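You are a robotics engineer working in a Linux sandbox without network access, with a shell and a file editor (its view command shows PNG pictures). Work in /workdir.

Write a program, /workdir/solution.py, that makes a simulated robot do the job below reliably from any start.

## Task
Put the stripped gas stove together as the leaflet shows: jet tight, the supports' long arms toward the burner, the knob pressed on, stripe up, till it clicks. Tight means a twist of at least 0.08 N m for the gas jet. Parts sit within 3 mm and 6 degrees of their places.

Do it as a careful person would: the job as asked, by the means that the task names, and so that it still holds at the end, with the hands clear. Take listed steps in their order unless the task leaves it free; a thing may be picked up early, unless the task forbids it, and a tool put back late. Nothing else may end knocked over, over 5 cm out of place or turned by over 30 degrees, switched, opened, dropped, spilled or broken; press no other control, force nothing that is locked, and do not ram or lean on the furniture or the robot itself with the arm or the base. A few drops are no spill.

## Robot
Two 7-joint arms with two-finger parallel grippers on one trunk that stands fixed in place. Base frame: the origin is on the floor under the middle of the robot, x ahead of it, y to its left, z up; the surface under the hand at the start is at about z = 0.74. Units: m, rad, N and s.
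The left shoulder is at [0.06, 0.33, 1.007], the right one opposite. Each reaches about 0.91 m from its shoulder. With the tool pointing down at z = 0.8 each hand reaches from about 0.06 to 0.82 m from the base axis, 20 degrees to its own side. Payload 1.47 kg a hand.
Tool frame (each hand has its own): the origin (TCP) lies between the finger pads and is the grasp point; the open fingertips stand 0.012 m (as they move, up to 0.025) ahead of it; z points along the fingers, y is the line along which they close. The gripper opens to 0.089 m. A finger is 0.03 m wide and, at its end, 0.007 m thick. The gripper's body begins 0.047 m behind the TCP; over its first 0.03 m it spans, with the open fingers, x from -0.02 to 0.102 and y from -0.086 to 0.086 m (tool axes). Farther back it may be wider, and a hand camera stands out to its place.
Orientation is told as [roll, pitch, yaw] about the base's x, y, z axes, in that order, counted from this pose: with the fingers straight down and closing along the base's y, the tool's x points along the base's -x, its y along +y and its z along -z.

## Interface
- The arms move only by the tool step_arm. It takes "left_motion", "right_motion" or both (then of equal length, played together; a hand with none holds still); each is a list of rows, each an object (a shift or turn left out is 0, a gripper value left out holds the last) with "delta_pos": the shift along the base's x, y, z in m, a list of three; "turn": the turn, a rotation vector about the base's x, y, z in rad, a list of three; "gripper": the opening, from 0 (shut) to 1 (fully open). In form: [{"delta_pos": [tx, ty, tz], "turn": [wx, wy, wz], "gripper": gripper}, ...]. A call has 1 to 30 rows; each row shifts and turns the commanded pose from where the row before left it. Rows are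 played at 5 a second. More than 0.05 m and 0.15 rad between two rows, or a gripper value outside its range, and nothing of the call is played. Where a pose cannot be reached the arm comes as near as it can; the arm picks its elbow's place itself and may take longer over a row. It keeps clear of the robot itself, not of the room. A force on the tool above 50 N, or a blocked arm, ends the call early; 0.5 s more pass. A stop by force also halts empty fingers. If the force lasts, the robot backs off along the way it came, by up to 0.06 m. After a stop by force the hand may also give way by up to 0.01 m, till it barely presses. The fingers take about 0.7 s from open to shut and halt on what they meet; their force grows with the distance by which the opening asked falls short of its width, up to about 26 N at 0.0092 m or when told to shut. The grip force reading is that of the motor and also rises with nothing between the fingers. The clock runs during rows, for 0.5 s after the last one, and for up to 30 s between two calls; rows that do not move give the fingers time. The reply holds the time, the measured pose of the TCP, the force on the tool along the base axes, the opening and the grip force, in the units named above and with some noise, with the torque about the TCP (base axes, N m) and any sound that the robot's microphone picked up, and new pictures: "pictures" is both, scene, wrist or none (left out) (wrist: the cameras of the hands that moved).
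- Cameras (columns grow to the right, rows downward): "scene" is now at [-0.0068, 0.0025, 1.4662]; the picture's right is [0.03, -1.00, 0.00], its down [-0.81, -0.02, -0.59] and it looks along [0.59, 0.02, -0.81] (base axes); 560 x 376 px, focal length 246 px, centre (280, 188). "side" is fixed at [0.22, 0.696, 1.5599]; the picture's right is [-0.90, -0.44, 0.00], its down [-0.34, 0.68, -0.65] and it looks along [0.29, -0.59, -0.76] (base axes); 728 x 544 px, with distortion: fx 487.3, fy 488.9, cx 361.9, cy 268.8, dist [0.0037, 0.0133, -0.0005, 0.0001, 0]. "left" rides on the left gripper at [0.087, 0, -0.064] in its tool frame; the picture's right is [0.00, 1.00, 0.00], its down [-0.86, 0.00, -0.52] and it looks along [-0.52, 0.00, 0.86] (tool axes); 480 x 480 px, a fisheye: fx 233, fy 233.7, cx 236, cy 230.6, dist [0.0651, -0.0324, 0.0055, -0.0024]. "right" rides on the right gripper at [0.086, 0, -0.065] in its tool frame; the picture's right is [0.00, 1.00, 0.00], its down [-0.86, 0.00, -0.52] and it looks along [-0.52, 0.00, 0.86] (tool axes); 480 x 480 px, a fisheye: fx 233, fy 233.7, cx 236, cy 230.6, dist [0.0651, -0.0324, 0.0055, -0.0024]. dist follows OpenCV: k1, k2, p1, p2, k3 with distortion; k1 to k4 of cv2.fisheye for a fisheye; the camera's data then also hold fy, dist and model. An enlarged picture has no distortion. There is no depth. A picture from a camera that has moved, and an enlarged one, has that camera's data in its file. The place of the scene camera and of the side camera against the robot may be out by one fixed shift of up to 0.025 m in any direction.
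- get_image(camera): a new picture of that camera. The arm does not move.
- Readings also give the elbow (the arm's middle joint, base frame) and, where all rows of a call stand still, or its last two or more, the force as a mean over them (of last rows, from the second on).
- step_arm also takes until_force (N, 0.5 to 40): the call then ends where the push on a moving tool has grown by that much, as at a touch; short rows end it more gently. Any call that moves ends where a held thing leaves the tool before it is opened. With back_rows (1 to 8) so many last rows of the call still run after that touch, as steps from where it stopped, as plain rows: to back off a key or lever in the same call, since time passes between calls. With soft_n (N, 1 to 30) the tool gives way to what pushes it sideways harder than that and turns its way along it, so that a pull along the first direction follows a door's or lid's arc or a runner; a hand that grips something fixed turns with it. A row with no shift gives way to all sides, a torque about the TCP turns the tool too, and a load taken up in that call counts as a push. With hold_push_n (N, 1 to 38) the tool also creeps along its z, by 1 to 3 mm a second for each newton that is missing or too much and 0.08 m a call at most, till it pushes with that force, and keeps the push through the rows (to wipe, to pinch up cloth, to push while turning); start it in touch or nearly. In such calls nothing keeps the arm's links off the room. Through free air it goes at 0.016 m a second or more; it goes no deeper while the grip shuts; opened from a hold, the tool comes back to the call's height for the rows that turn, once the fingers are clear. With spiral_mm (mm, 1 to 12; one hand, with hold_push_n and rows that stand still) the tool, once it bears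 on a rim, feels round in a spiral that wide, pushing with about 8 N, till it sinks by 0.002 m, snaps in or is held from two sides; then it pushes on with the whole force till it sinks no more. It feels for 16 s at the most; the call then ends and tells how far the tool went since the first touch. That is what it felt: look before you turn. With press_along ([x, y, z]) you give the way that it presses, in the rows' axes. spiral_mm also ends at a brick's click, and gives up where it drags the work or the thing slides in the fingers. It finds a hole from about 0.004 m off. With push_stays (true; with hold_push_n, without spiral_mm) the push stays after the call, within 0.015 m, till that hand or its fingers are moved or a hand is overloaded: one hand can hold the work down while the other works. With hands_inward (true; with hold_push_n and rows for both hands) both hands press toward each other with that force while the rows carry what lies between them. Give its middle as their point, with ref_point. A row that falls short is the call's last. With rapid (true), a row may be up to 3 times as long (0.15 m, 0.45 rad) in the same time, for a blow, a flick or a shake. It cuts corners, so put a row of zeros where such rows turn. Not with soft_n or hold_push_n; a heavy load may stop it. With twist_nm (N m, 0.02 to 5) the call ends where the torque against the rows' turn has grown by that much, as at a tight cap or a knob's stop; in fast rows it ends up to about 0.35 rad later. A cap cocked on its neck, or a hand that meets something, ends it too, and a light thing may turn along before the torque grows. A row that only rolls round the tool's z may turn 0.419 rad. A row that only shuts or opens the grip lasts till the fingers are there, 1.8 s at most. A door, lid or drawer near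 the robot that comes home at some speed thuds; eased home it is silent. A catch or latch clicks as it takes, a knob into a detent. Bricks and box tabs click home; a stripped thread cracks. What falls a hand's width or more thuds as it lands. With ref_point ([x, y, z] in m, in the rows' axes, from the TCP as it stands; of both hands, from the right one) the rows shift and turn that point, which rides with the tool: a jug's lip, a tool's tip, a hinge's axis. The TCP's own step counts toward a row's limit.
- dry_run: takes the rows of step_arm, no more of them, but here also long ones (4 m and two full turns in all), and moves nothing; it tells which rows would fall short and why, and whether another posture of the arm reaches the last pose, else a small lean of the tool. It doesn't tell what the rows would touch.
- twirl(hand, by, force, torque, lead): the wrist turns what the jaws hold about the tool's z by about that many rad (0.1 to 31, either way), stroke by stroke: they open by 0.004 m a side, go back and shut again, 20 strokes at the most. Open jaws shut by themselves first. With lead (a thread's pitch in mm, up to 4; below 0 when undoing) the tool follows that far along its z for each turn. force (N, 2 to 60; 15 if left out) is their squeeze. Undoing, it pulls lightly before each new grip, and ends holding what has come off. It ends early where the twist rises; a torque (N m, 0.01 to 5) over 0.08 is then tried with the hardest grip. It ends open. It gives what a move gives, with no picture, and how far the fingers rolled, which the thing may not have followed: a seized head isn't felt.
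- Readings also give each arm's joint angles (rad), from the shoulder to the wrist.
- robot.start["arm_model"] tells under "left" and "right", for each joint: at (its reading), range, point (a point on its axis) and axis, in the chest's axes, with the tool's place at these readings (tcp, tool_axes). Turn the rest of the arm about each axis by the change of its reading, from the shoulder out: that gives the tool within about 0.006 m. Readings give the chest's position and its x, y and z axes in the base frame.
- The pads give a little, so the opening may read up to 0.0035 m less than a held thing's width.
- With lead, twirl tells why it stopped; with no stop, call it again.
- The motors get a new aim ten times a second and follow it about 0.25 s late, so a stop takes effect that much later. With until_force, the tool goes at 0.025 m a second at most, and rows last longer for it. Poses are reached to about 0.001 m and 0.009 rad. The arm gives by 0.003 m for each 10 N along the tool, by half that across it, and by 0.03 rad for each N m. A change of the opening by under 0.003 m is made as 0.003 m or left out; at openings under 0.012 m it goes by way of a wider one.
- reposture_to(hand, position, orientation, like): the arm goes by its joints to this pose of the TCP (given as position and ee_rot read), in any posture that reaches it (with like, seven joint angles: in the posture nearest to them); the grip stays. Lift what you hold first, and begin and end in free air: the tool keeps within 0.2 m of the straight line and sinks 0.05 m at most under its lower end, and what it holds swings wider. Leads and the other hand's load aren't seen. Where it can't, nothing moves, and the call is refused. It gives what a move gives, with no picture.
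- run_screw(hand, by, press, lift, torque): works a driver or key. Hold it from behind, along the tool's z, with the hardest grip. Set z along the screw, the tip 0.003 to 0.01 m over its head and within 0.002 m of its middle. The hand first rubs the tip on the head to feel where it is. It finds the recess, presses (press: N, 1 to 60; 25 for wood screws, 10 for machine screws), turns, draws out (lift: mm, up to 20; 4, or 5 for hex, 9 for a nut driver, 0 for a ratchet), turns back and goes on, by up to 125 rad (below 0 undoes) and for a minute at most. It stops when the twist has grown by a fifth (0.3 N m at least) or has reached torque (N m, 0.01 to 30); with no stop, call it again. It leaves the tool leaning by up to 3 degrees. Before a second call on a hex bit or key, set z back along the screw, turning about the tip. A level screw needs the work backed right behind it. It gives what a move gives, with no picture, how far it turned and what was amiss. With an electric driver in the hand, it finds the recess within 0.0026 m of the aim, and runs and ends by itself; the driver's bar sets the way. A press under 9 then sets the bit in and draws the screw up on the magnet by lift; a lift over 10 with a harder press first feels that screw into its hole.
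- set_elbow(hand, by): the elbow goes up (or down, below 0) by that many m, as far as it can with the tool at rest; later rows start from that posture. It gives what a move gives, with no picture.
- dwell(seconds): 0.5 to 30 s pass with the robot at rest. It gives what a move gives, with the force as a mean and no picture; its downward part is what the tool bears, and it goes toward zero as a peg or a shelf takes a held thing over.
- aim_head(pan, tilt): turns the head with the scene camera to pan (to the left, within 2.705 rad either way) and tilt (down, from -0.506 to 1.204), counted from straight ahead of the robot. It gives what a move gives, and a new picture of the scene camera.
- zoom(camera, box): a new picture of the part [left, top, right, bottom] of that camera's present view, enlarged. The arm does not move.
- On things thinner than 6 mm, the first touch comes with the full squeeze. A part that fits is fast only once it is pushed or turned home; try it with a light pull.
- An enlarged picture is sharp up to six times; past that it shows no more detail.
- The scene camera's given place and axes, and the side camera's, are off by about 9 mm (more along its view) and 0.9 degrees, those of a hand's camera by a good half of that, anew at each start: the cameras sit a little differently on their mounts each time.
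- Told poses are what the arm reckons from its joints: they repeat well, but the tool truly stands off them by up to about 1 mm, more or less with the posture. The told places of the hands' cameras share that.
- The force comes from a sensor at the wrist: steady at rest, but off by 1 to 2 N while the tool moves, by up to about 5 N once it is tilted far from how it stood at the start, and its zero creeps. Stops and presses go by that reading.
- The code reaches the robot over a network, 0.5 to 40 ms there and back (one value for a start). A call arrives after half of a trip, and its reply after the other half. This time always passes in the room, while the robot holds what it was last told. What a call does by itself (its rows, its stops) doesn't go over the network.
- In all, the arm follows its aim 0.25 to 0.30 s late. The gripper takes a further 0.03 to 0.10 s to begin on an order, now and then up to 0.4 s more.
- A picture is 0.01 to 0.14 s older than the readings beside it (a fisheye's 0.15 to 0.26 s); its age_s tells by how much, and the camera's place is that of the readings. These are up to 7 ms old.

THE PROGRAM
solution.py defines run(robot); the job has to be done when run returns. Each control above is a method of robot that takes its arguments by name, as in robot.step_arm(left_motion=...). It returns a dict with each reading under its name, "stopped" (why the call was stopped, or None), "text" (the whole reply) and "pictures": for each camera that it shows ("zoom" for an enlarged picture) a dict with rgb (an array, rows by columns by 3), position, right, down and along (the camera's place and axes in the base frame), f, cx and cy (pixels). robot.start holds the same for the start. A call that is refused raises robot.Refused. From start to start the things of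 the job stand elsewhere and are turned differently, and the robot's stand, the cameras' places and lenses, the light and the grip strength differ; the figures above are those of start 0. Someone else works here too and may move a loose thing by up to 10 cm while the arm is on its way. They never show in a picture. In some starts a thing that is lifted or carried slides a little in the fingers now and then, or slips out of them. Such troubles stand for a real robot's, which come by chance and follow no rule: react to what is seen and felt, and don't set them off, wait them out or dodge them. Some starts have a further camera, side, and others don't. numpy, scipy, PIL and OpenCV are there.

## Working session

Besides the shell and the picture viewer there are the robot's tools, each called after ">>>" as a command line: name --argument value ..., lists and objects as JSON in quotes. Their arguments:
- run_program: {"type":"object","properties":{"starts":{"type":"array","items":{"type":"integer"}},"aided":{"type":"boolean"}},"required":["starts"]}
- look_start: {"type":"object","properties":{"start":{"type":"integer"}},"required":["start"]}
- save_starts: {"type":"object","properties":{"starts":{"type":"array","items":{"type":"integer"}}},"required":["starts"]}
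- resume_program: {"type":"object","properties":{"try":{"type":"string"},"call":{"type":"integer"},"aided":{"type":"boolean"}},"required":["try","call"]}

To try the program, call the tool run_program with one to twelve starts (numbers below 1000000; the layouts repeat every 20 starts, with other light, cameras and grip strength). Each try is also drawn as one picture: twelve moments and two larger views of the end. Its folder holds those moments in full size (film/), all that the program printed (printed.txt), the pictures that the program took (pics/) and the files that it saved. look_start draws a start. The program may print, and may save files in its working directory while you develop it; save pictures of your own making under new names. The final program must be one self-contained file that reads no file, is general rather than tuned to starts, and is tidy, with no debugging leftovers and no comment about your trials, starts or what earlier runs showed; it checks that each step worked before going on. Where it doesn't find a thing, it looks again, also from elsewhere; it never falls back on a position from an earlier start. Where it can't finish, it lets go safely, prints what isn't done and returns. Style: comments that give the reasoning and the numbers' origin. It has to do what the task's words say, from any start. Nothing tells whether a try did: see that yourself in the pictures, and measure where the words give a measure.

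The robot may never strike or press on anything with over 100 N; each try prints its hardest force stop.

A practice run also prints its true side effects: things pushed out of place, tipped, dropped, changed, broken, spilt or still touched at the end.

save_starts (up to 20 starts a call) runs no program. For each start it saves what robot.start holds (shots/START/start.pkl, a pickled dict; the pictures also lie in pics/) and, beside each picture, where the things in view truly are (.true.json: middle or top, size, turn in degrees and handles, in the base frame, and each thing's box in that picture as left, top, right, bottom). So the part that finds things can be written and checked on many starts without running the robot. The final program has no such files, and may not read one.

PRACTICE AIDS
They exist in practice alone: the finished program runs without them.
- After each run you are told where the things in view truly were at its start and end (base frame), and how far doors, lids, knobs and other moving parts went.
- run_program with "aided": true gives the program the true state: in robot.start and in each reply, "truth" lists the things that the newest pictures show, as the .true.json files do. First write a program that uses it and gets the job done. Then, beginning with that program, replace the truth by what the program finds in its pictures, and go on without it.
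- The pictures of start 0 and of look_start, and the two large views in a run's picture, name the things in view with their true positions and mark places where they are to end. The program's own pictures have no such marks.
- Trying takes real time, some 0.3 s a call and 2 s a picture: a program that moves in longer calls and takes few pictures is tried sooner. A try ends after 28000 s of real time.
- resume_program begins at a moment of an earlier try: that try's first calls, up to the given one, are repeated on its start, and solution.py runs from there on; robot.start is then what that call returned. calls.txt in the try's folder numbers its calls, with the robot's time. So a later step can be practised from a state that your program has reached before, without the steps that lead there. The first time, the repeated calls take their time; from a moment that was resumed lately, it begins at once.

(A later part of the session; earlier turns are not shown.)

```bash
cd /workdir; cat src/c_arm.py
```

```text
# ---------------------------------------------------------------------------
# One arm: its readings, its moves and its camera.
# ---------------------------------------------------------------------------

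class Stuck(Exception):
    """The job can't be finished."""


class Lost(Stuck):
    """A part isn't where it should be; it can be looked for and taken anew."""


def strides(a, b):
    """The length of a move in mean rows of 30 mm or 0.09 rad; easing makes the longest 1.5 times that."""
    distance, angle = gap(a, b)
    return max(distance / (30 * MM), angle / 0.09)


def eased(rows):
    s = np.linspace(0, 1, 2 + int(rows))[1:]
    return s * s * (3 - 2 * s)


class Arm:
    def __init__(self, robot, side):
        self.robot, self.side = robot, side
        self.chain = Chain(robot.start, side)
        self.lens = robot.start["pictures"][side]
        self.mount = MOUNT
        self.load, self.held = None, None  # the thing in the fingers, and its pose in the tool's frame
        self.gripped = 0.0  # the opening with which it was taken
        self.aim, self.heard, self.zero = None, [], np.zeros(3)
        self.read(robot.start)

    def read(self, reply):
        def get(name):
            return np.array(reply[f"{self.side}_{name}"], float)

        self.pose = frame(Rotation.from_euler("xyz", get("ee_rot")).as_matrix(), get("position")) @ DOWN
        self.joints, self.opening = get("joint angles"), float(get("opening"))
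        self.force, self.moment = get("wrist_force"), get("moment")
        self.reply = reply
        self.heard += [row for row in reply["text"].splitlines() if row.startswith("heard")]
        # Rows count from the commanded pose. After a stop that lies where the tool has come to rest.
        if self.aim is None or reply["stopped"]:
            self.aim = self.pose
        if self.load and self.opening < self.gripped - 3 * MM:
            self.drop()
        return reply

    def drop(self):
        """The held part has gone: it will lie somewhere under the hand."""
        thing, self.load = self.load, None
        thing.pose = self.pose @ self.held
        raise Lost(f"the {thing.name} slipped from the fingers")

    def play(self, poses, opening=None, **options):
        """Go through these poses, one a row; returns why it was stopped, or None."""
        for first in range(0, len(poses), 30):
            rows = []
            for pose in poses[first:first + 30]:
                rows.append({"delta_pos": (pose[:3, 3] - self.aim[:3, 3]).tolist(),
                             "turn": turn_between(self.aim, pose).tolist()})
                self.aim = pose
            if opening is not None:
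                rows[0]["gripper"] = float(np.clip(opening / OPEN, 0, 1))
            if self.read(self.robot.step_arm(**{f"{self.side}_motion": rows}, **options))["stopped"]:
                return self.reply["stopped"]
        return None

    def move(self, goal, opening=None, **options):
        """A straight move that eases in and out."""
        s = eased(strides(self.aim, goal))
        return self.play(between(self.aim, goal, s), opening, **options)

    def follow(self, postures, goal=None):
        """Go through the poses of these closely spaced postures, easing in and out."""
        poses = self.chain.forward(postures)[0]
        way = np.cumsum([0] + [strides(a, b) + 1e-6 for a, b in zip(poses, poses[1:])])
        at = eased(way[-1]) * way[-1]
        poses = list(self.chain.forward(np.transpose([np.interp(at, way, joint) for joint in postures.T]))[0])
        return self.play(poses if goal is None else poses[:-1] + [goal])

    def rest(self):
        self.read(self.robot.dwell(seconds=0.5))

    def settle(self):
        """Come to rest in free air. The joints' steps miss the aim by about 0.5 mm at random;
        going half way toward each reading keeps a lasting error from building up."""
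        self.rest()
        self.aim, self.zero = between(self.aim, self.pose, [0.5])[0], self.force

    def grip(self, opening):
        self.read(self.robot.step_arm(**{f"{self.side}_motion": [{"gripper": float(np.clip(opening / OPEN, 0, 1))}]}))

    def reposture(self, goal, like):
        angles = Rotation.from_matrix((goal @ DOWN)[:3, :3]).as_euler("xyz")
        self.aim = goal
        self.read(self.robot.reposture_to(hand=self.side, position=goal[:3, 3].tolist(),
                                          orientation=angles.tolist(), like=[float(a) for a in like]))

    def press(self, goal, force, step=MM):
        """Creep toward the goal till the push has grown by that force; True at such a touch.
        A stop comes 0.25 s late, so 1 mm rows (5 mm/s) add only about 4 N."""
        start, way = self.aim, goal[:3, 3] - self.aim[:3, 3]
        rows = max(1, math.ceil(np.linalg.norm(way) / step))
        if not self.play(between(start, goal, np.linspace(0, 1, rows + 1)[1:]), until_force=force):
            return False
        self.aim = between(start, goal, [(self.pose[:3, 3] - start[:3, 3]) @ way / (way @ way)])[0]
        return True

    def lean(self, push):
        """One step toward pushing with that force, and with none across it; returns what is still missing.
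        Joints and servos together give about 0.5 mm a newton, so 0.3 mm a newton can't overshoot."""
        self.play([moved(self.aim, 0.3 * MM * (push + self.force - self.zero))])
        self.rest()
        return np.linalg.norm(push + self.force - self.zero)

    def balls(self):
        """The hand and what it holds, in the tool's frame."""
        balls = hand_balls(self.opening)
        return balls if self.load is None else np.vstack([balls, carried([self.held], self.load.kind.balls)[0]])

    def room(self, q, balls, blocks):
        """In each posture, the distance of the hand and the forearm from each block."""
        tool, _, joints = self.chain.forward(q)
        s = np.linspace(0, 1, 8)[:, None]
        forearm = joints[:, None, 3] * s + joints[:, None, 5] * (1 - s)
        forearm = np.concatenate([forearm, np.full((len(q), 8, 1), 0.065)], 2)
        return np.minimum(clearance(carried(tool, balls), blocks), clearance(forearm, blocks))

    def costs(self, poses, balls, blocks):
        """How awkward each pose is: little room, a stretched arm, a swung elbow, the wrist near its stop."""
        q, reached = self.chain.solve(poses)
        costs = np.full(len(q), np.inf)
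        if reached.any():
            q = q[reached]
            room = self.room(q, balls, blocks)
            tight = (np.maximum(0, 1 - room / (12 * MM)) ** 2).sum(1) * 6
            posture = (np.maximum(0, 1.1 - q[:, 3]) / 0.2) ** 2 + (q[:, 2] / 0.2) ** 2
            posture += (np.maximum(0, np.abs(q[:, 6]) - 2.2) / 0.3) ** 2 + 0.02 * (q[:, 6] - self.joints[6]) ** 2
            costs[reached] = np.where(room.min(1) > 0.3 * MM, tight + posture, np.inf)
        return costs

    def cover(self, pose, looked_at=None):
        """What stands in the camera's way with the tool at that pose: the hand, and its load."""
        blocks = [block.at(pose) for block in finger_blocks(self.opening) + [PALM]]
        if self.load not in (None, looked_at):
            blocks += [block.at(pose @ self.held) for block in self.load.kind.blocks]
        return blocks

    def zoom(self, box):
        return self.robot.zoom(camera=self.side, box=[int(edge) for edge in box])["pictures"]["zoom"]

    def look(self, point, radius, cover):
        """A picture of what lies within that radius of the point; None if that is out of view."""
        camera = self.pose @ self.mount
        local = apply(inverse(camera), point)
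        if angle_between(local, Z) > 1.0:
            return None
        spread = radius / np.linalg.norm(local)
        half = max(40, round(self.lens["f"] * spread))  # a box of 80 px is as sharp as it gets
        if half > 110:
            along = unit(point - camera[:3, 3])
            down = unit(np.cross(along, camera[:3, 0]))
            axes = np.array([np.cross(down, along), down, along]).T
            return self.wide_view(axes, 300, 2 * round(300 * min(1.2, 1.1 * spread)), cover)
        corner = np.clip(np.rint(fisheye_pixels(self.lens, local)) - half, 0, 480 - 2 * half)
        picture = self.zoom([*corner, *corner + 2 * half])
        return View(picture["rgb"], camera, picture["f"], (picture["cx"], picture["cy"]), cover)

    def wide_view(self, axes, focal, size, cover):
        picture = self.robot.get_image(camera=self.side)["pictures"][self.side]
        return straightened(picture, self.pose @ self.mount, axes, focal, size, cover)
```

```bash
cd /workdir; cat src/d_bench.py
```

```text
# ---------------------------------------------------------------------------
# The bench: where the things are, how they are found, and how a hand gets about.
# ---------------------------------------------------------------------------

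class Thing:
    def __init__(self, name, kind):
        self.name, self.kind = name, kind
        self.pose = None  # not known yet
        self.score = 0.0  # how well it was recognised
        self.fitted = False  # whether it belongs to the assembled stove

    def blocks(self):
        return [] if self.pose is None else [block.at(self.pose) for block in self.kind.blocks]


NADIR = np.array([-Y, -X, -Z]).T
# Where a hand stands to look over the bench, 75 mm above the leaflet's top. The first
# stations cover what the arms can reach; the others are for what those didn't show.
STATIONS = (("left", 0.5, 0.16), ("left", 0.33, 0.46), ("right", 0.33, -0.17), ("right", 0.56, -0.15),
            ("left", 0.33, 0.14), ("left", 0.55, 0.42), ("right", 0.42, -0.38), ("right", 0.58, 0.0),
            ("left", 0.62, 0.24), ("left", 0.28, 0.55), ("right", 0.28, 0.0), ("right", 0.64, -0.3))
# How the pose of a thing that stands may be out; its height only by the arm's own error.
STANDING = [5 * MM, 5 * MM, 0.5 * MM, 0.001, 0.001, 0.1]
FOUND = 0.45  # bare wood matches under a third of an outline, the right thing over half


def station(x, y):
    """The tool leans forward by the camera's own 30 degrees, so that it looks straight down."""
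    return shift(x, y, 1.08) @ turn(-Y * math.pi / 6) @ turn(Z * math.pi) @ DOWN


def parked(side):
    return station(0.3, 0.5 if side == "left" else -0.45)


def raised(pose, height, shoulder, pull):
    """The pose lifted to that height and drawn in toward the shoulder."""
    inward = unit((shoulder - pose[:3, 3]) * [1, 1, 0])
    return moved(pose, Z * max(0, height - pose[2, 3]) + inward * pull)


def match(kind, pose, views, slack, guises=1):
    """The standing thing's pose near the given one, and the share of its outline that the last view shows."""
    if not views:
        return pose, 0.0
    pixel = views[0].pixel(pose[:3, 3])
    pose = search(kind.shape, [pose @ t for t in kind.turns(slack, guises)], views, slack, max(2 * pixel, slack / 8))
    return refine(kind.shape, pose, views, STANDING, reach=max(1.2 * MM, 3 * pixel))


def at_heights(kind, pose, eye):
    """The pose slid along the line of sight to each height at which such a thing may stand."""
    sight = apply(pose, kind.shape.middle) - eye
    return [moved(pose, sight * (TABLE + height - pose[2, 3]) / sight[2]) for height in kind.heights]


class Bench:
    def __init__(self, robot):
        self.arms = {side: Arm(robot, side) for side in ("left", "right")}
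        self.things = []

    def add(self, name, kind):
        self.things.append(Thing(name, kind))
        return self.things[-1]

    def other(self, arm):
        return self.arms["left" if arm.side == "right" else "right"]

    def blocks(self, *but):
        return [block for thing in self.things if thing not in but for block in thing.blocks()]

    # -- Getting about ------------------------------------------------------

    def wake(self):
        """Both arms go to the sides, elbows up, and each camera finds its true place on its hand."""
        for arm in (self.arms["right"], self.arms["left"]):
            arm.reposture(parked(arm.side), arm.chain.solve([parked(arm.side)])[0][0])
        for arm in self.arms.values():
            arm.grip(OPEN)

    def route(self, arm, goal):
        """Postures on a way to the goal that goes up, across and down, with room all along."""
        balls, blocks = arm.balls(), self.blocks(arm.load) + [HAND_BOX.at(self.other(arm).pose)]
        hang = arm.pose[2, 3] - apply(arm.pose, balls[:, :3])[:, 2].min()
        best = (-np.inf, None)
        for over, pull in itertools.product((0.13, 0.2, 0.3), (0, 0.04, 0.12)):
            corners = [raised(pose, TABLE + over + hang, arm.chain.shoulder, pull) for pose in (arm.aim, goal)]
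            q, reached = arm.chain.solve([arm.aim, *corners, goal])
            if reached[1:].all():
                legs = [np.linspace(a, b, 2 + int(np.abs(b - a).max() / 0.04)) for a, b in zip(q, q[1:])]
                room = arm.room(np.vstack(legs), balls, blocks).min(1)
                spare = room.min() - min(20 * MM, room[0] - 2 * MM, room[-1] - 2 * MM)
                if spare >= 0:
                    return legs
                best = max(best, (room.min(), legs), key=lambda entry: entry[0])
        if best[0] < 3 * MM:
            raise Stuck(f"the {arm.side} hand has no free way")
        return best[1]

    def travel(self, arm, goal, alone=True):
        """Go to the goal; to work alone, the other arm first makes way."""
        other = self.other(arm)
        if alone and gap(other.aim, parked(other.side))[0] > 0.01:
            self.travel(other, parked(other.side), alone=False)
        distance, angle = gap(arm.aim, goal)
        if distance < 0.03 and angle < 0.3:
            arm.move(goal)
        else:
            up, across, down = self.route(arm, goal)
            arm.follow(np.vstack([up, across]))
            # Along rows the arm picks its own elbow; up here there is room to set it back.
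            if not arm.reply["stopped"] and np.abs(arm.joints - down[0]).max() > 0.35:
                arm.reposture(arm.chain.forward(down[:1])[0][0], down[0])
            if not arm.reply["stopped"]:
                arm.follow(down, goal)
        if arm.reply["stopped"] or gap(arm.pose, goal)[0] > 5 * MM:
            arm.aim = arm.pose
            raise Lost(f"the {arm.side} hand didn't get there: {arm.reply['stopped']}")
        arm.settle()

    # -- Seeing -------------------------------------------------------------

    def pictures(self, arm, thing, pose, slack):
        """Views of the thing at about that pose: all of it, and the middle of a big one sharp."""
        shape, cover = thing.kind.shape, arm.cover(arm.pose) + self.blocks(thing)
        views = [arm.look(apply(pose, shape.middle), shape.radius + slack + 3 * MM, cover)]
        if thing.kind in (STOVE, PAN, COVER):
            views.append(arm.look(apply(pose, shape.middle * Z), 0.06, cover))
        return [view for view in views if view is not None]

    def fit(self, arm, thing, pose, slack, guises=1):
        return match(thing.kind, pose, self.pictures(arm, thing, pose, slack), slack, guises)

    def scan(self, arm, wanted):
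        """Look for these things from where the hand stands; each keeps its best match so far."""
        view = arm.wide_view(NADIR, 260, 760, arm.cover(arm.pose))
        likeness = likenesses(view)
        for thing in wanted:
            free = view.unhidden(view.cover + self.blocks(*wanted[wanted.index(thing):]))
            for colour, pose in proposals(thing.kind, view, likeness, free, 3):
                if colour > max(thing.score + 0.2, 0.85 if thing.kind is LEAFLET else 0.5):
                    pose, share = self.fit(arm, thing, pose, 0.024, thing.kind.guises)
                    if share > FOUND and colour * share > thing.score:
                        thing.pose, thing.score = pose, colour * share
            for smaller in wanted[wanted.index(thing) + 1:]:
                if smaller.score and any(b.distance(apply(smaller.pose, smaller.kind.shape.middle)) < 0 for b in thing.blocks()):
                    smaller.pose, smaller.score = None, 0.0  # that was a piece of this one

    def survey(self, wanted, stations):
        """Look from station after station till these things are all recognised well."""
        for count, (side, x, y) in enumerate(stations):
            # A fair match is enough once every part of the bench has been seen.
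            missing = [thing for thing in wanted if thing.score < (0.6 if count < 4 else 0.4)]
            if not missing:
                break
            self.travel(self.arms[side], station(x, y))
            self.scan(self.arms[side], missing)

    def find(self, thing):
        """Look for a thing that has moved: first over its last place, then everywhere."""
        x, y = thing.pose[:2, 3]
        thing.pose, thing.score, thing.fitted = None, 0.0, False
        over = ("left" if y > 0 else "right", np.clip(x - 0.08, 0.28, 0.58), np.clip(y, -0.4, 0.5))
        self.survey([thing], [over] + sorted(STATIONS, key=lambda at: math.hypot(at[1] + 0.08 - x, at[2] - y)))
        if thing.pose is None:
            raise Stuck(f"the {thing.name} isn't to be found")

    def vantage(self, arm, goal, thing):
        """A pose at or near the goal from which the camera sees much of the thing; None if there is none."""
        poses = [moved(goal, aside + Z * up) for up in (0, 0.05, 0.1) for aside in grid(0.08, 0.04)]
        shape, others, merits = thing.kind.shape, self.blocks(thing), []
        for pose, cost in zip(poses, arm.costs(poses, arm.balls(), self.blocks())):
            camera = pose @ arm.mount
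            points = apply(thing.pose, shape.outline(thing.pose, camera[:3, 3])[:, :3])
            seen = unit(apply(inverse(camera), points))[:, 2] > 0.6  # within 53 degrees of its axis
            for block in arm.cover(pose) + others:
                seen &= ~block.hides(camera[:3, 3], points, MM)
            ahead = angle_between(apply(thing.pose, shape.middle) - camera[:3, 3], camera[:3, 2]) < 0.95
            merits.append(ahead * (cost < 20) * min(seen.mean(), 0.5) - gap(pose, goal)[0])
        return poses[np.argmax(merits)] if max(merits) > 0.05 else None

    def measure(self, arm, thing, slack=4 * MM):
        """Correct the thing's pose from close by; False where it isn't there."""
        pose, share = self.fit(arm, thing, thing.pose, slack)
        if share < FOUND:
            return False
        if thing.fitted:
            # The stove and what sits in it move as one. This also hands the
            # measuring arm's own error, up to 1 mm, on to all their places.
            change = pose @ inverse(thing.pose)
            for part in self.things:
                if part.fitted:
                    part.pose = change @ part.pose
        thing.pose = pose
        return True

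    def calibrate(self, arm):
        pictures = [arm.zoom(box) for box in FINGER_BOXES]
        self.travel(arm, station(0.36, 0.3 if arm.side == "left" else -0.25))
        pictures += [arm.zoom(box) for box in FINGER_BOXES]
        arm.mount, share = find_mount(pictures)
```

```bash
cd /workdir; cat src/e_hands.py
```

```text
# ---------------------------------------------------------------------------
# Taking a part and setting it in its place.
# ---------------------------------------------------------------------------

class Hold:
    """A way to take a part from above. In mm, in the part's frame: its width between the
    fingers, the point between their tips, the play on each side of it as they come down,
    and the floor under them. Yaws and the greatest lean are in degrees."""

    def __init__(self, width, tips, play=6, floor=-99, yaws=range(0, 360, 15), lean=30, cost=0):
        self.width, self.opening = width * MM, min(OPEN, (width + 2 * play) * MM)
        self.tips, self.floor, self.cost = np.array(tips) * MM, floor * MM, cost
        self.yaws = np.radians(yaws)
        self.tilts = np.radians([t for t in (0, 10, -10, 20, -20, 30, -30) if abs(t) <= lean])

    def grasp(self, yaw, tilt):
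        """The tool's pose in the part's frame. A tilt lowers one corner of the 31 mm wide fingers."""
        lift = max(0, self.floor + 15.5 * MM * abs(math.sin(tilt)) - self.tips[2])
        return flat(*self.tips + Z * lift, yaw) @ turn(Y * tilt) @ DOWN @ shift(z=-tip_lead(self.width))


# The hand can only lean about the line along which it closes, so long parts have a
# second hold, end to end, for when the arm has to lean the other way to reach them.
HOLDS = {
    JET: [Hold(16, (0, 0, 3), lean=0)],  # upright, since the wrist has to screw it on
    IGNITER: [Hold(12, (0, 0, 30), play=7)],
    PAN: [Hold(51.2, (0, 0, 4), floor=4, lean=20)],  # by its collar
    CUP: [Hold(56, (0, 0, 38))],
    CROWN: [Hold(58, (0, 0, 6.5), floor=2)],
    CAP: [Hold(59, (0, 0, 6.5), floor=2)],
    SUPPORT: [Hold(3.8, (0, 0, 28), play=7, floor=20, yaws=(0, 180)),
              Hold(77.7, (-7, 0, 38), play=3.5, yaws=(90, 270), cost=4)],
    COVER: [Hold(13.7, (0, 0, 12.5), play=7, floor=12, yaws=(90, 270)),  # by its handle
            Hold(55.6, (0, 0, 12.5), floor=12, yaws=(0, 180), cost=3)],
    KNOB: [Hold(9.2, (0, -35, -9), yaws=(90, 270), lean=0)],  # by its bar, 1.5 mm clear of its body
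}
LOOK_FROM = 70 * MM  # above a grasp; the camera then has the part in the middle of its view

IN_HAND = [MM, 0.5 * MM, MM, 0.005, 0.02, 0.005]  # how a held part's pose may be out, in the tool's axes
# Where to try a part that catches, in mm; the steps are under the width of the seats' chamfers.
FEEL_AROUND = np.array([(0, 0)] + [point[:2] for point in circle(1.3, 0, 4) + circle(2.6, 0, 8)])

Plan = collections.namedtuple("Plan", "cost arm hold grasp")


class Seat:
    """A part's place: its pose in the frame of a host. Along its way out, in mm, it first meets
    anything at entry, and stops by itself at short. The mark is what shows where the host is."""

    def __init__(self, host, local, entry, short=0, out=Z, mark=None):
        self.host, self.local, self.out, self.mark = host, local, out, mark or host
        self.entry, self.short = entry * MM, short * MM

    def pose(self, out=0.0):
        return self.host.pose @ self.local @ frame(origin=self.out * out)

    def hover(self):
        return self.pose(self.entry + 25 * MM)

    def inward(self):
        return -self.pose()[:3, :3] @ self.out

    def missing(self, pose):
        """How far a part at that pose still has to go in."""
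        return (self.pose(self.short)[:3, 3] - pose[:3, 3]) @ self.inward()


class Hands(Bench):
    def plan(self, thing, pose, seat):
        """The handiest way to bring the thing from that pose to the seat."""
        best, blocks = Plan(np.inf, None, None, None), self.blocks(thing)
        stops = [pose, moved(pose, Z * LOOK_FROM), seat.pose(), seat.hover()]
        for hold in HOLDS[thing.kind]:
            balls, ways = hand_balls(hold.opening), thing.kind.ways or len(hold.yaws)
            for tilt, arm in itertools.product(hold.tilts, self.arms.values()):
                least = hold.cost + (tilt / 0.2) ** 2
                if least < best.cost:
                    grasps = [hold.grasp(yaw, tilt) for yaw in hold.yaws]
                    costs = arm.costs([stop @ grasp for stop in stops for grasp in grasps], balls, blocks)
                    take, put = costs.reshape(2, 2, -1).sum(1)
                    # A part that is the same when turned round may go in whichever way is handiest.
                    costs = least + take + np.tile(put.reshape(ways, -1).min(0), ways)
                    if costs.min() < best.cost:
                        best = Plan(costs.min(), arm, hold, grasps[costs.argmin()])
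        return best

    def way_to(self, seat, things, spare_seats):
        """The thing that is handiest to bring to the seat, and the seats it goes through: where
        no one hold reaches both ends, it is set down in a spare seat and taken anew."""
        options = [(self.plan(thing, thing.pose, seat).cost, thing, [seat]) for thing in things]
        for spare in spare_seats if min(option[0] for option in options) > 5 else ():
            onward = 5 + self.plan(things[0], spare.pose(), seat).cost
            options += [(onward + self.plan(thing, thing.pose, spare).cost, thing, [spare, seat]) for thing in things]
        return min(options, key=lambda option: option[0])

    def see_load(self, arm):
        """Correct the held part's pose in the fingers, where it can slide and swing between the pads."""
        thing, pose, axes = arm.load, arm.pose @ arm.held, arm.pose[:3, :3]
        shape, cover = thing.kind.shape, arm.cover(arm.pose, thing)
        views = [arm.look(apply(pose, shape.middle), min(0.045, shape.radius + 8 * MM), cover)]
        pose, share = refine(shape, pose, views, IN_HAND, axes)
        swings = [arm.pose @ turn(Y * angle) @ arm.held for angle in np.arange(-0.3, 0.31, 0.05)]
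        slid, better = refine(shape, search(shape, swings, views, 12 * MM, 1.5 * MM, axes.T[::2]), views, IN_HAND, axes)
        arm.held = inverse(arm.pose) @ (slid if better > share + 0.08 else pose)

    def take(self, thing, seat):
        _, arm, hold, grasp = self.plan(thing, thing.pose, seat)
        if arm is None:
            raise Stuck(f"no hand can bring the {thing.name} to its place")
        arm.grip(hold.opening)
        self.travel(arm, moved(thing.pose @ grasp, Z * LOOK_FROM))
        views = self.pictures(arm, thing, thing.pose, 8 * MM)
        poses = [thing.pose] if thing.pose[2, 3] > TABLE + 0.04 else at_heights(thing.kind, thing.pose, views[0].eye)
        pose, share = max((match(thing.kind, pose, views, 8 * MM) for pose in poses), key=lambda fit: fit[1])
        if share < FOUND:
            raise Lost(f"the {thing.name} has moved")
        thing.pose = pose
        arm.move(moved(pose @ grasp, Z * (LOOK_FROM - 30 * MM)))
        if arm.press(pose @ grasp, 6, 4 * MM):
            raise Lost(f"the fingers met something on their way down to the {thing.name}")
        arm.settle()
        # With a second look from down here its height shows as well.
        views += self.pictures(arm, thing, pose, 4 * MM)
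        thing.pose, share = refine(thing.kind.shape, pose, views, STANDING)
        arm.grip(0)
        arm.rest()
        if not -4 * MM < arm.opening - hold.width < 2 * MM:  # the pads give by up to 3.5 mm
            arm.grip(hold.opening)
            raise Lost(f"the fingers didn't close on the {thing.name}")
        arm.load, arm.held, arm.gripped = thing, inverse(arm.pose) @ thing.pose, arm.opening
        arm.held[1, 3] = inverse(grasp)[1, 3]  # the fingers have centred it
        self.see_load(arm)
        arm.origin, arm.hold = thing.pose, hold
        thing.pose, thing.fitted = None, False
        arm.move(moved(arm.aim, Z * LOOK_FROM))
        return arm, hold

    def carry(self, arm, hold, seat):
        """Bring the held part before its seat, looking at both on the way. Returns the turn
        about its axis with which it goes in."""
        count = arm.load.kind.ways or 24
        turns = [turn(Z * math.tau * k / count) for k in range(count)]
        goals = [stop @ t @ inverse(arm.held) for stop in (seat.pose(), seat.hover()) for t in turns]
        way = turns[arm.costs(goals, hand_balls(hold.opening), self.blocks()).reshape(2, -1).sum(0).argmin()]
        vantage = self.vantage(arm, seat.hover() @ way @ inverse(arm.held), seat.mark)
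        if vantage is not None:  # the pan hides everything under it
            self.travel(arm, vantage)
            if not self.measure(arm, seat.mark, 8 * MM):
                raise Stuck(f"the {seat.mark.name} has moved")
        self.travel(arm, seat.hover() @ way @ inverse(arm.held))
        self.see_load(arm)
        return way

    def put(self, arm, seat, way):
        """Lower the held part into its seat. Where it catches on a rim, feel for the way in."""
        across = np.array([X, np.cross(seat.out, X)]) * MM
        for offset in FEEL_AROUND:
            def tool(out):
                return seat.pose(out) @ frame(origin=offset @ across) @ way @ inverse(arm.held)

            arm.move(tool(seat.entry + 3 * MM))
            arm.settle()
            for force in (4, 7):  # the firmer push lets a chamfer lead it in
                arm.press(tool(-5 * MM), force)
                if seat.missing(arm.pose @ arm.held) < 2.2 * MM:
                    return
            arm.move(moved(arm.aim, -seat.inward() * 3 * MM))
        raise Stuck(f"the {arm.load.name} doesn't go in")

    def let_go(self, arm, hold):
        thing, arm.load = arm.load, None
        thing.pose = arm.pose @ arm.held
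        arm.grip(hold.opening)
        arm.move(moved(arm.aim, Z * LOOK_FROM))
        arm.settle()

    def check(self, arm, thing, place):
        """See that the part sits at its place, well within the 3 mm and 6 degrees allowed."""
        thing.pose, share = self.fit(arm, thing, place, 4 * MM)
        distance, angle = gap(thing.pose, place)
        if share < FOUND or distance > 2.5 * MM or (thing.kind.ways and angle > 0.07):
            raise Lost(f"the {thing.name} doesn't sit in its place")
        thing.fitted = True
```

```bash
cd /workdir; cat src/f_job.py; cat dev/h.py dev/h2.py dev/j2.py
```

```text
# ---------------------------------------------------------------------------
# The job, in the leaflet's order.
# ---------------------------------------------------------------------------

class Job(Hands):
    def __init__(self, robot):
        super().__init__(robot)
        self.robot = robot
        # Big things first: their bulk then keeps smaller ones from being seen in them.
        self.stove, _, self.pan, self.cover, self.rack, self.knob, self.crown, self.cup, self.cap, self.igniter, self.jet = (
            self.add(name, kind) for name, kind in (
                ("stove", STOVE), ("leaflet", LEAFLET), ("drip pan", PAN), ("cover", COVER), ("rack", RACK), ("knob", KNOB),
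                ("crown", CROWN), ("cup", CUP), ("cap", CAP), ("igniter", IGNITER), ("jet", JET)))
        self.supports = []

    def steps(self):
        stove = self.stove
        return [
            ("finding the parts", self.look_around),
            # The jet rests on the thread's start 4.5 mm up, and the knob on its catch 1.5 mm out.
            ("jet", lambda: self.bring(self.jet, Seat(stove, shift(z=30 * MM), 9, short=4.5), self.screw)),
            ("igniter", lambda: self.bring(self.igniter, Seat(stove, shift(41 * MM, 0, 22 * MM), 19))),
            ("drip pan", lambda: self.bring(self.pan, Seat(stove, shift(z=53 * MM), 34))),
            ("cup", lambda: self.bring(self.cup, Seat(self.pan, shift(z=-23 * MM), 39))),
            ("crown", lambda: self.bring(self.crown, Seat(self.cup, shift(z=44.5 * MM), 7))),
            ("cap", lambda: self.bring(self.cap, Seat(self.crown, shift(z=10 * MM), 6))),
            ("supports", self.fit_supports),
            ("cover", lambda: self.bring(self.cover, Seat(stove, shift(153.2 * MM, 0, 70 * MM), 8))),
            ("knob", lambda: self.bring(self.knob, Seat(stove, shift(146.8 * MM, -133.5 * MM, 41.3 * MM), 10,
                                                        short=1.5, out=-Y, mark=self.cover), self.click))]

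    def look_around(self):
        self.wake()
        for arm in self.arms.values():
            self.calibrate(arm)
        self.survey(list(self.things), STATIONS)
        for thing in self.things:
            if thing.pose is None and thing.kind is not LEAFLET:
                raise Stuck(f"the {thing.name} isn't to be found")
        self.stove.fitted = True
        self.see_supports()

    def see_supports(self):
        """Which slots of the rack hold a support, and which way round."""
        self.things = [thing for thing in self.things if thing not in self.supports]
        x, y = self.rack.pose[:2, 3]
        arm = self.arms["left" if y > 0 else "right"]
        self.travel(arm, station(np.clip(x - 0.15, 0.3, 0.6), y))
        self.supports = []
        for slot in RACK_SLOTS:
            support = Thing("support", SUPPORT)
            support.pose, share = self.fit(arm, support, self.rack.pose @ slot, 15 * MM, 2)
            if share > FOUND:
                self.supports.append(support)
        self.things += self.supports

    def find(self, thing):
        if thing.kind is SUPPORT:
            super().find(self.rack)
            self.see_supports()
        else:
            super().find(thing)

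    def attempt(self, thing, seat, finish=None):
        """Bring the part to its seat and see that it sits there; else look where it is now."""
        try:
            arm, hold = self.take(thing, seat)
            way = self.carry(arm, hold, seat)
            self.put(arm, seat, way)
            if finish:
                finish(arm, hold, seat)
            self.let_go(arm, hold)
            if thing.kind is not KNOB:  # its click and a pull have shown that
                self.check(arm, thing, seat.pose() @ way)
            return True
        except Lost as trouble:
            print(f"Looking again: {trouble}.")
            self.clear_hands()
            self.find(thing)
            return False

    def bring(self, thing, seat, finish=None):
        if not any(self.attempt(thing, seat, finish) for _ in range(5)):
            raise Stuck(f"the {thing.name} got lost again and again")

    def fit_supports(self):
        """The slot farthest from the rack comes first, while the nearer ones are free as stepping stones."""
        seats = sorted((Seat(self.pan, slot, 13) for slot in SLOTS), key=lambda seat: gap(seat.pose(), self.rack.pose)[0])
        for _ in range(10):
            if not self.supports:
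                break
            _, support, stops = self.way_to(seats[-1], self.supports, seats[:-1])
            if all(self.attempt(support, stop) for stop in stops):
                self.supports.remove(support)
                seats.pop()
            if not seats:
                return
        raise Stuck(f"{len(seats)} of them are missing")

    def screw(self, arm, hold, seat):
        """Run the jet down its thread (some 4.5 turns of 1 mm) and tighten it."""
        arm.grip(hold.opening)
        # 0.13 N m is well over the 0.08 asked for, and about what the pads hold before they slip.
        for torque in [0.13] * 6 + [0.1] * 2:
            # The strokes wander by a millimetre or two, so the open fingers are set back on the stud's axis.
            centred = seat.pose(2 * MM) @ hold.grasp(0, 0)
            arm.move(centred @ turn(-Z * wrap(yaw_of(arm.pose) - yaw_of(centred))))
            reply = arm.read(self.robot.twirl(hand=arm.side, by=8, force=20, torque=torque, lead=1.0))
            arm.aim = arm.pose
            if "torque asked for" in reply["text"]:
                return
        raise Stuck("the jet doesn't come tight")

    def steady(self, arm):
        """Press the stove down through its cover, in line with the knob: by itself it slides at about 11 N."""
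        spots = [self.cover.pose[:3, 3] + self.stove.pose[:3, :3] @ (0, y * MM, 14 * MM) for y in (70, 100)]
        poses = [flat(*spot, yaw) @ turn(Y * tilt) @ DOWN @ shift(z=-tip_lead(0) - 15.5 * MM * abs(math.tan(tilt)))
                 for spot in spots for yaw in np.arange(24) * math.tau / 24 for tilt in (0, 0.2, -0.2, 0.4, -0.4)]
        blocks = self.blocks() + [HAND_BOX.at(self.other(arm).pose)]
        costs = arm.costs(poses, hand_balls(0), blocks) + [(angle_between(pose[:3, 2], -Z) / 0.2) ** 2 for pose in poses]
        if costs.min() == np.inf:
            raise Stuck("no hand reaches the stove to steady it")
        arm.grip(0)
        self.travel(arm, poses[costs.argmin()], alone=False)
        if not arm.press(moved(arm.aim, -Z * 12 * MM), 4):
            raise Stuck("the cover wasn't felt")
        any(arm.lean(-30 * Z) < 4 for _ in range(8))

    def click(self, arm, hold, seat):
        """Push the knob straight on till it clicks (at about 17 N), then try it with a light pull."""
        helper = self.other(arm)
        self.steady(helper)
        arm.heard.clear()
        for push in (10, 14, 18, 22, 25, 28, 30, 30, 30):
            arm.lean(push * seat.inward())
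            if arm.heard:
                break
        clicked, home = bool(arm.heard), arm.pose
        any(arm.lean(-4 * seat.inward()) < 2 or gap(arm.pose, home)[0] > 3 * MM for _ in range(8))
        fast = gap(arm.pose, home)[0] < 3 * MM
        any(arm.lean(np.zeros(3)) < 2 for _ in range(4))
        helper.read(arm.reply)
        any(helper.lean(np.zeros(3)) < 4 for _ in range(6))
        helper.move(moved(helper.aim, Z * LOOK_FROM))
        if not (clicked and fast):
            raise Stuck("the knob didn't click home")

    def clear_hands(self):
        """Set down what a hand still holds where it came from, and lift the hands off the work."""
        for arm in self.arms.values():
            arm.rest()
            arm.aim = arm.pose
            if arm.load:
                arm.move(moved(arm.aim, Z * 0.05))
                self.travel(arm, moved(arm.origin @ inverse(arm.held), Z * 0.03))
                arm.press(moved(arm.aim, -Z * 0.04), 4, 2 * MM)
                self.let_go(arm, arm.hold)
            elif arm.pose[2, 3] < TABLE + 0.2:
                arm.move(moved(arm.aim, Z * LOOK_FROM))
            arm.grip(OPEN)

    def leave(self):
        self.clear_hands()
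        for arm in self.arms.values():
            self.travel(arm, parked(arm.side), alone=False)


def run(robot):
    job = Job(robot)
    steps = job.steps()
    try:
        while steps:
            steps[0][1]()
            steps.pop(0)
        print("The stove is together.")
    except (Stuck, robot.Refused) as trouble:
        print(f"Stopped: {trouble}. Not done: {', '.join(name for name, _ in steps)}.")
    try:
        job.leave()
    except (Stuck, robot.Refused) as trouble:
        print(f"The hands aren't parked: {trouble}.")
# ---- dev harness: logs, overlays
import pickle,json,time,traceback
np.set_printoptions(suppress=True,linewidth=220,precision=2)
LOG=open('log.txt','w',buffering=1); CNT=[0]; ST={'t':0,'truth':[],'calls':0}
def log(*a): print('[%d %.0f]'%(ST['calls'],ST['t']),*a,file=LOG)
def ps(p): return '(%.1f %.1f %.1f | %.1f %.1f %.1f)'%(*(p[:3,3]*1e3),*np.degrees(Rotation.from_matrix(p[:3,:3]).as_rotvec()))
def kname(shape): return [k for k,v in globals().items() if isinstance(v,Kind) and v.shape is shape][0] if shape is not FINGERS else 'FINGERS'
class Spy:
    def __init__(s,r): s.r=r; s.start=r.start; s.Refused=r.Refused
    def __getattr__(s,n):
        f=getattr(s.r,n)
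        def g(**k):
            r=f(**k); ST['calls']+=1; ST['t']=r.get('time',ST['t'])
            if r.get('truth'): ST['truth']=r['truth']
            if n in('zoom','get_image'): return r
            known=[l for l in r['text'].split('\n') if l and not l.startswith(('left','right','time','chest','head'))]
            if r['stopped'] or known or n in('twirl','reposture_to'): log(n,{a:b for a,b in k.items() if a in('until_force','hold_push_n','by','spiral_mm','hand')},'|',' / '.join(known)[:400])
            return r
        return g
_refine=refine
def refine(shape,pose,views,spread,*a,**k):
    p,sh=_refine(shape,pose,views,spread,*a,**k); n=kname(shape)
    if n=='FINGERS': log('mount share %.2f'%sh); return p,sh
    CNT[0]+=1; tag='%03d_%s'%(CNT[0],n)
    tr=[t for t in ST['truth'] if TN.get(t['name'])==n]; ts=''
    if tr:
        t=min(tr,key=lambda t:np.linalg.norm(np.array(t['centre'])-p[:3,3])); ts='T %s y%s t%s z%s'%(t['centre'],t['yaw'],t['tilt'],t['foot_top_z'][0])
    log(' fit',tag,'%.2f'%sh,ps(p),'d',(p[:3,3]-pose[:3,3])*1e3,ts)
    for i,v in enumerate(views):
        im=v.rgb[...,::-1].copy(); e=placed(p,shape.outline(p,v.eye)); e=e[v.shows(e[:,:3])] if len(e) else e
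        for q in v.project(e[:,:3]): cv2.circle(im,tuple(int(round(x*16)) for x in q),14,(0,255,0),-1,cv2.LINE_AA,4)
        cv2.imwrite('o_%s_%d.jpg'%(tag,i),im,[1,90])
    pickle.dump((n,pose,p,spread,a,k,[(cv2.imencode('.png',v.rgb)[1],v.camera,v.focal,v.centre+0.5,[(b.pose,b.half,b.corner) for b in v.cover],np.packbits(v.valid)) for v in views],tr),open('f_%s.pkl'%tag,'wb'))
    return p,sh
TN={'stripped gas stove':'STOVE','gas jet':'JET','spark igniter':'IGNITER','drip pan':'PAN','burner cup':'CUP','burner crown':'CROWN','burner cap':'CAP','pan support':'SUPPORT','support rack':'RACK','canister bay cover':'COVER','gas knob':'KNOB','leaflet':'LEAFLET'}
def spy(cls,name,after=None):
    f=getattr(cls,name)
    def g(self,*a,**k):
        r=f(self,*a,**k); after(self,r,*a,**k); return r
    setattr(cls,name,g)
spy(Hands,'see_load',lambda s,r,a,*x:log('  held',a.load and a.load.name,ps(a.held),'open %.1f'%(a.opening*1e3),'F',a.force))
spy(Arm,'press',lambda a,r,g,*x,**k:log('  press',r,x,'short',(a.pose[:3,3]-g[:3,3])*1e3,'F',a.force,'M',a.moment))
spy(Arm,'grip',lambda a,r,o:log('  grip %.1f -> %.1f'%(o*1e3,a.opening*1e3),'F',a.force))
spy(Bench,'travel',lambda s,r,a,g,**k:log('travel',a.side,a.pose[:3,3]*1e3,'q',a.joints,'err %.1f'%(gap(a.pose,g)[0]*1e3)))
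def run(robot):
    robot=Spy(robot)
    try: job(robot)
    except Exception: log(traceback.format_exc()); print(traceback.format_exc()[-300:])
# ---- dev: wraps the real job
_run=run
def alltruth(robot,B):
    T={}
    for cam in('scene','left','right'):
        for t in robot.get_image(camera=cam).get('truth') or []: T[t['name'],tuple(t['centre'])]=t
    return list(T.values())
def tshort(t): return '%s%s y%s t%s z%s'%(t['name'],t['centre'],t['yaw'],t['tilt'],t['foot_top_z'])
_clear=Job.clear_hands
def clear(self):
    import sys
    e=sys.exc_info()[1]
    if e is not None: log('!!! TROUBLE',repr(e),[(a.side,a.pose[:3,3]*1e3,a.opening) for a in self.arms.values()])
    _clear(self)
    if e is not None:
        for t in alltruth(self.robot,self):
            if t['name'] in TN or 'board' in t['name'] or 'rest' in t['name']: log('     now',tshort(t))
Job.clear_hands=clear
_att=Job.attempt
def att(self,thing,seat,finish=None):
    log('=====',thing.name)
    pickle.dump((ST['calls'],[(t.name,t.pose,t.score,t.fitted,t in self.supports) for t in self.things],{s:a.mount for s,a in self.arms.items()}),open('state_%03d.pkl'%ST['calls'],'wb'))
    r=_att(self,thing,seat,finish)
    if r: log('  result',thing.name,ps(inverse(seat.pose())@thing.pose))
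    return r
Job.attempt=att
spy(Hands,'put',lambda s,r,a,seat,way:log('  seated',a.load.name,ps(inverse(seat.pose())@a.pose@a.held)))
spy(Arm,'lean',lambda a,r,p:log('  lean',a.side,p,a.pose[:3,3]*1e3,'F',a.force-a.zero))
spy(Bench,'vantage',lambda s,r,a,g,t:log('  vantage',t.name,None if r is None else (r[:3,3]-g[:3,3])*1e3))
spy(Job,'look_around',lambda s,r:log('scores',{t.name:round(float(t.score),2) for t in s.things}))
spy(Job,'find',lambda s,r,t:log('found',t.name,t.pose is not None and ps(t.pose),t.score))
def job(robot):
    pickle.dump(robot.start,open('start.pkl','wb'))
    _run(robot)
    for t in alltruth(robot,None):
        if t['name'] in TN: log('END',tshort(t))
```

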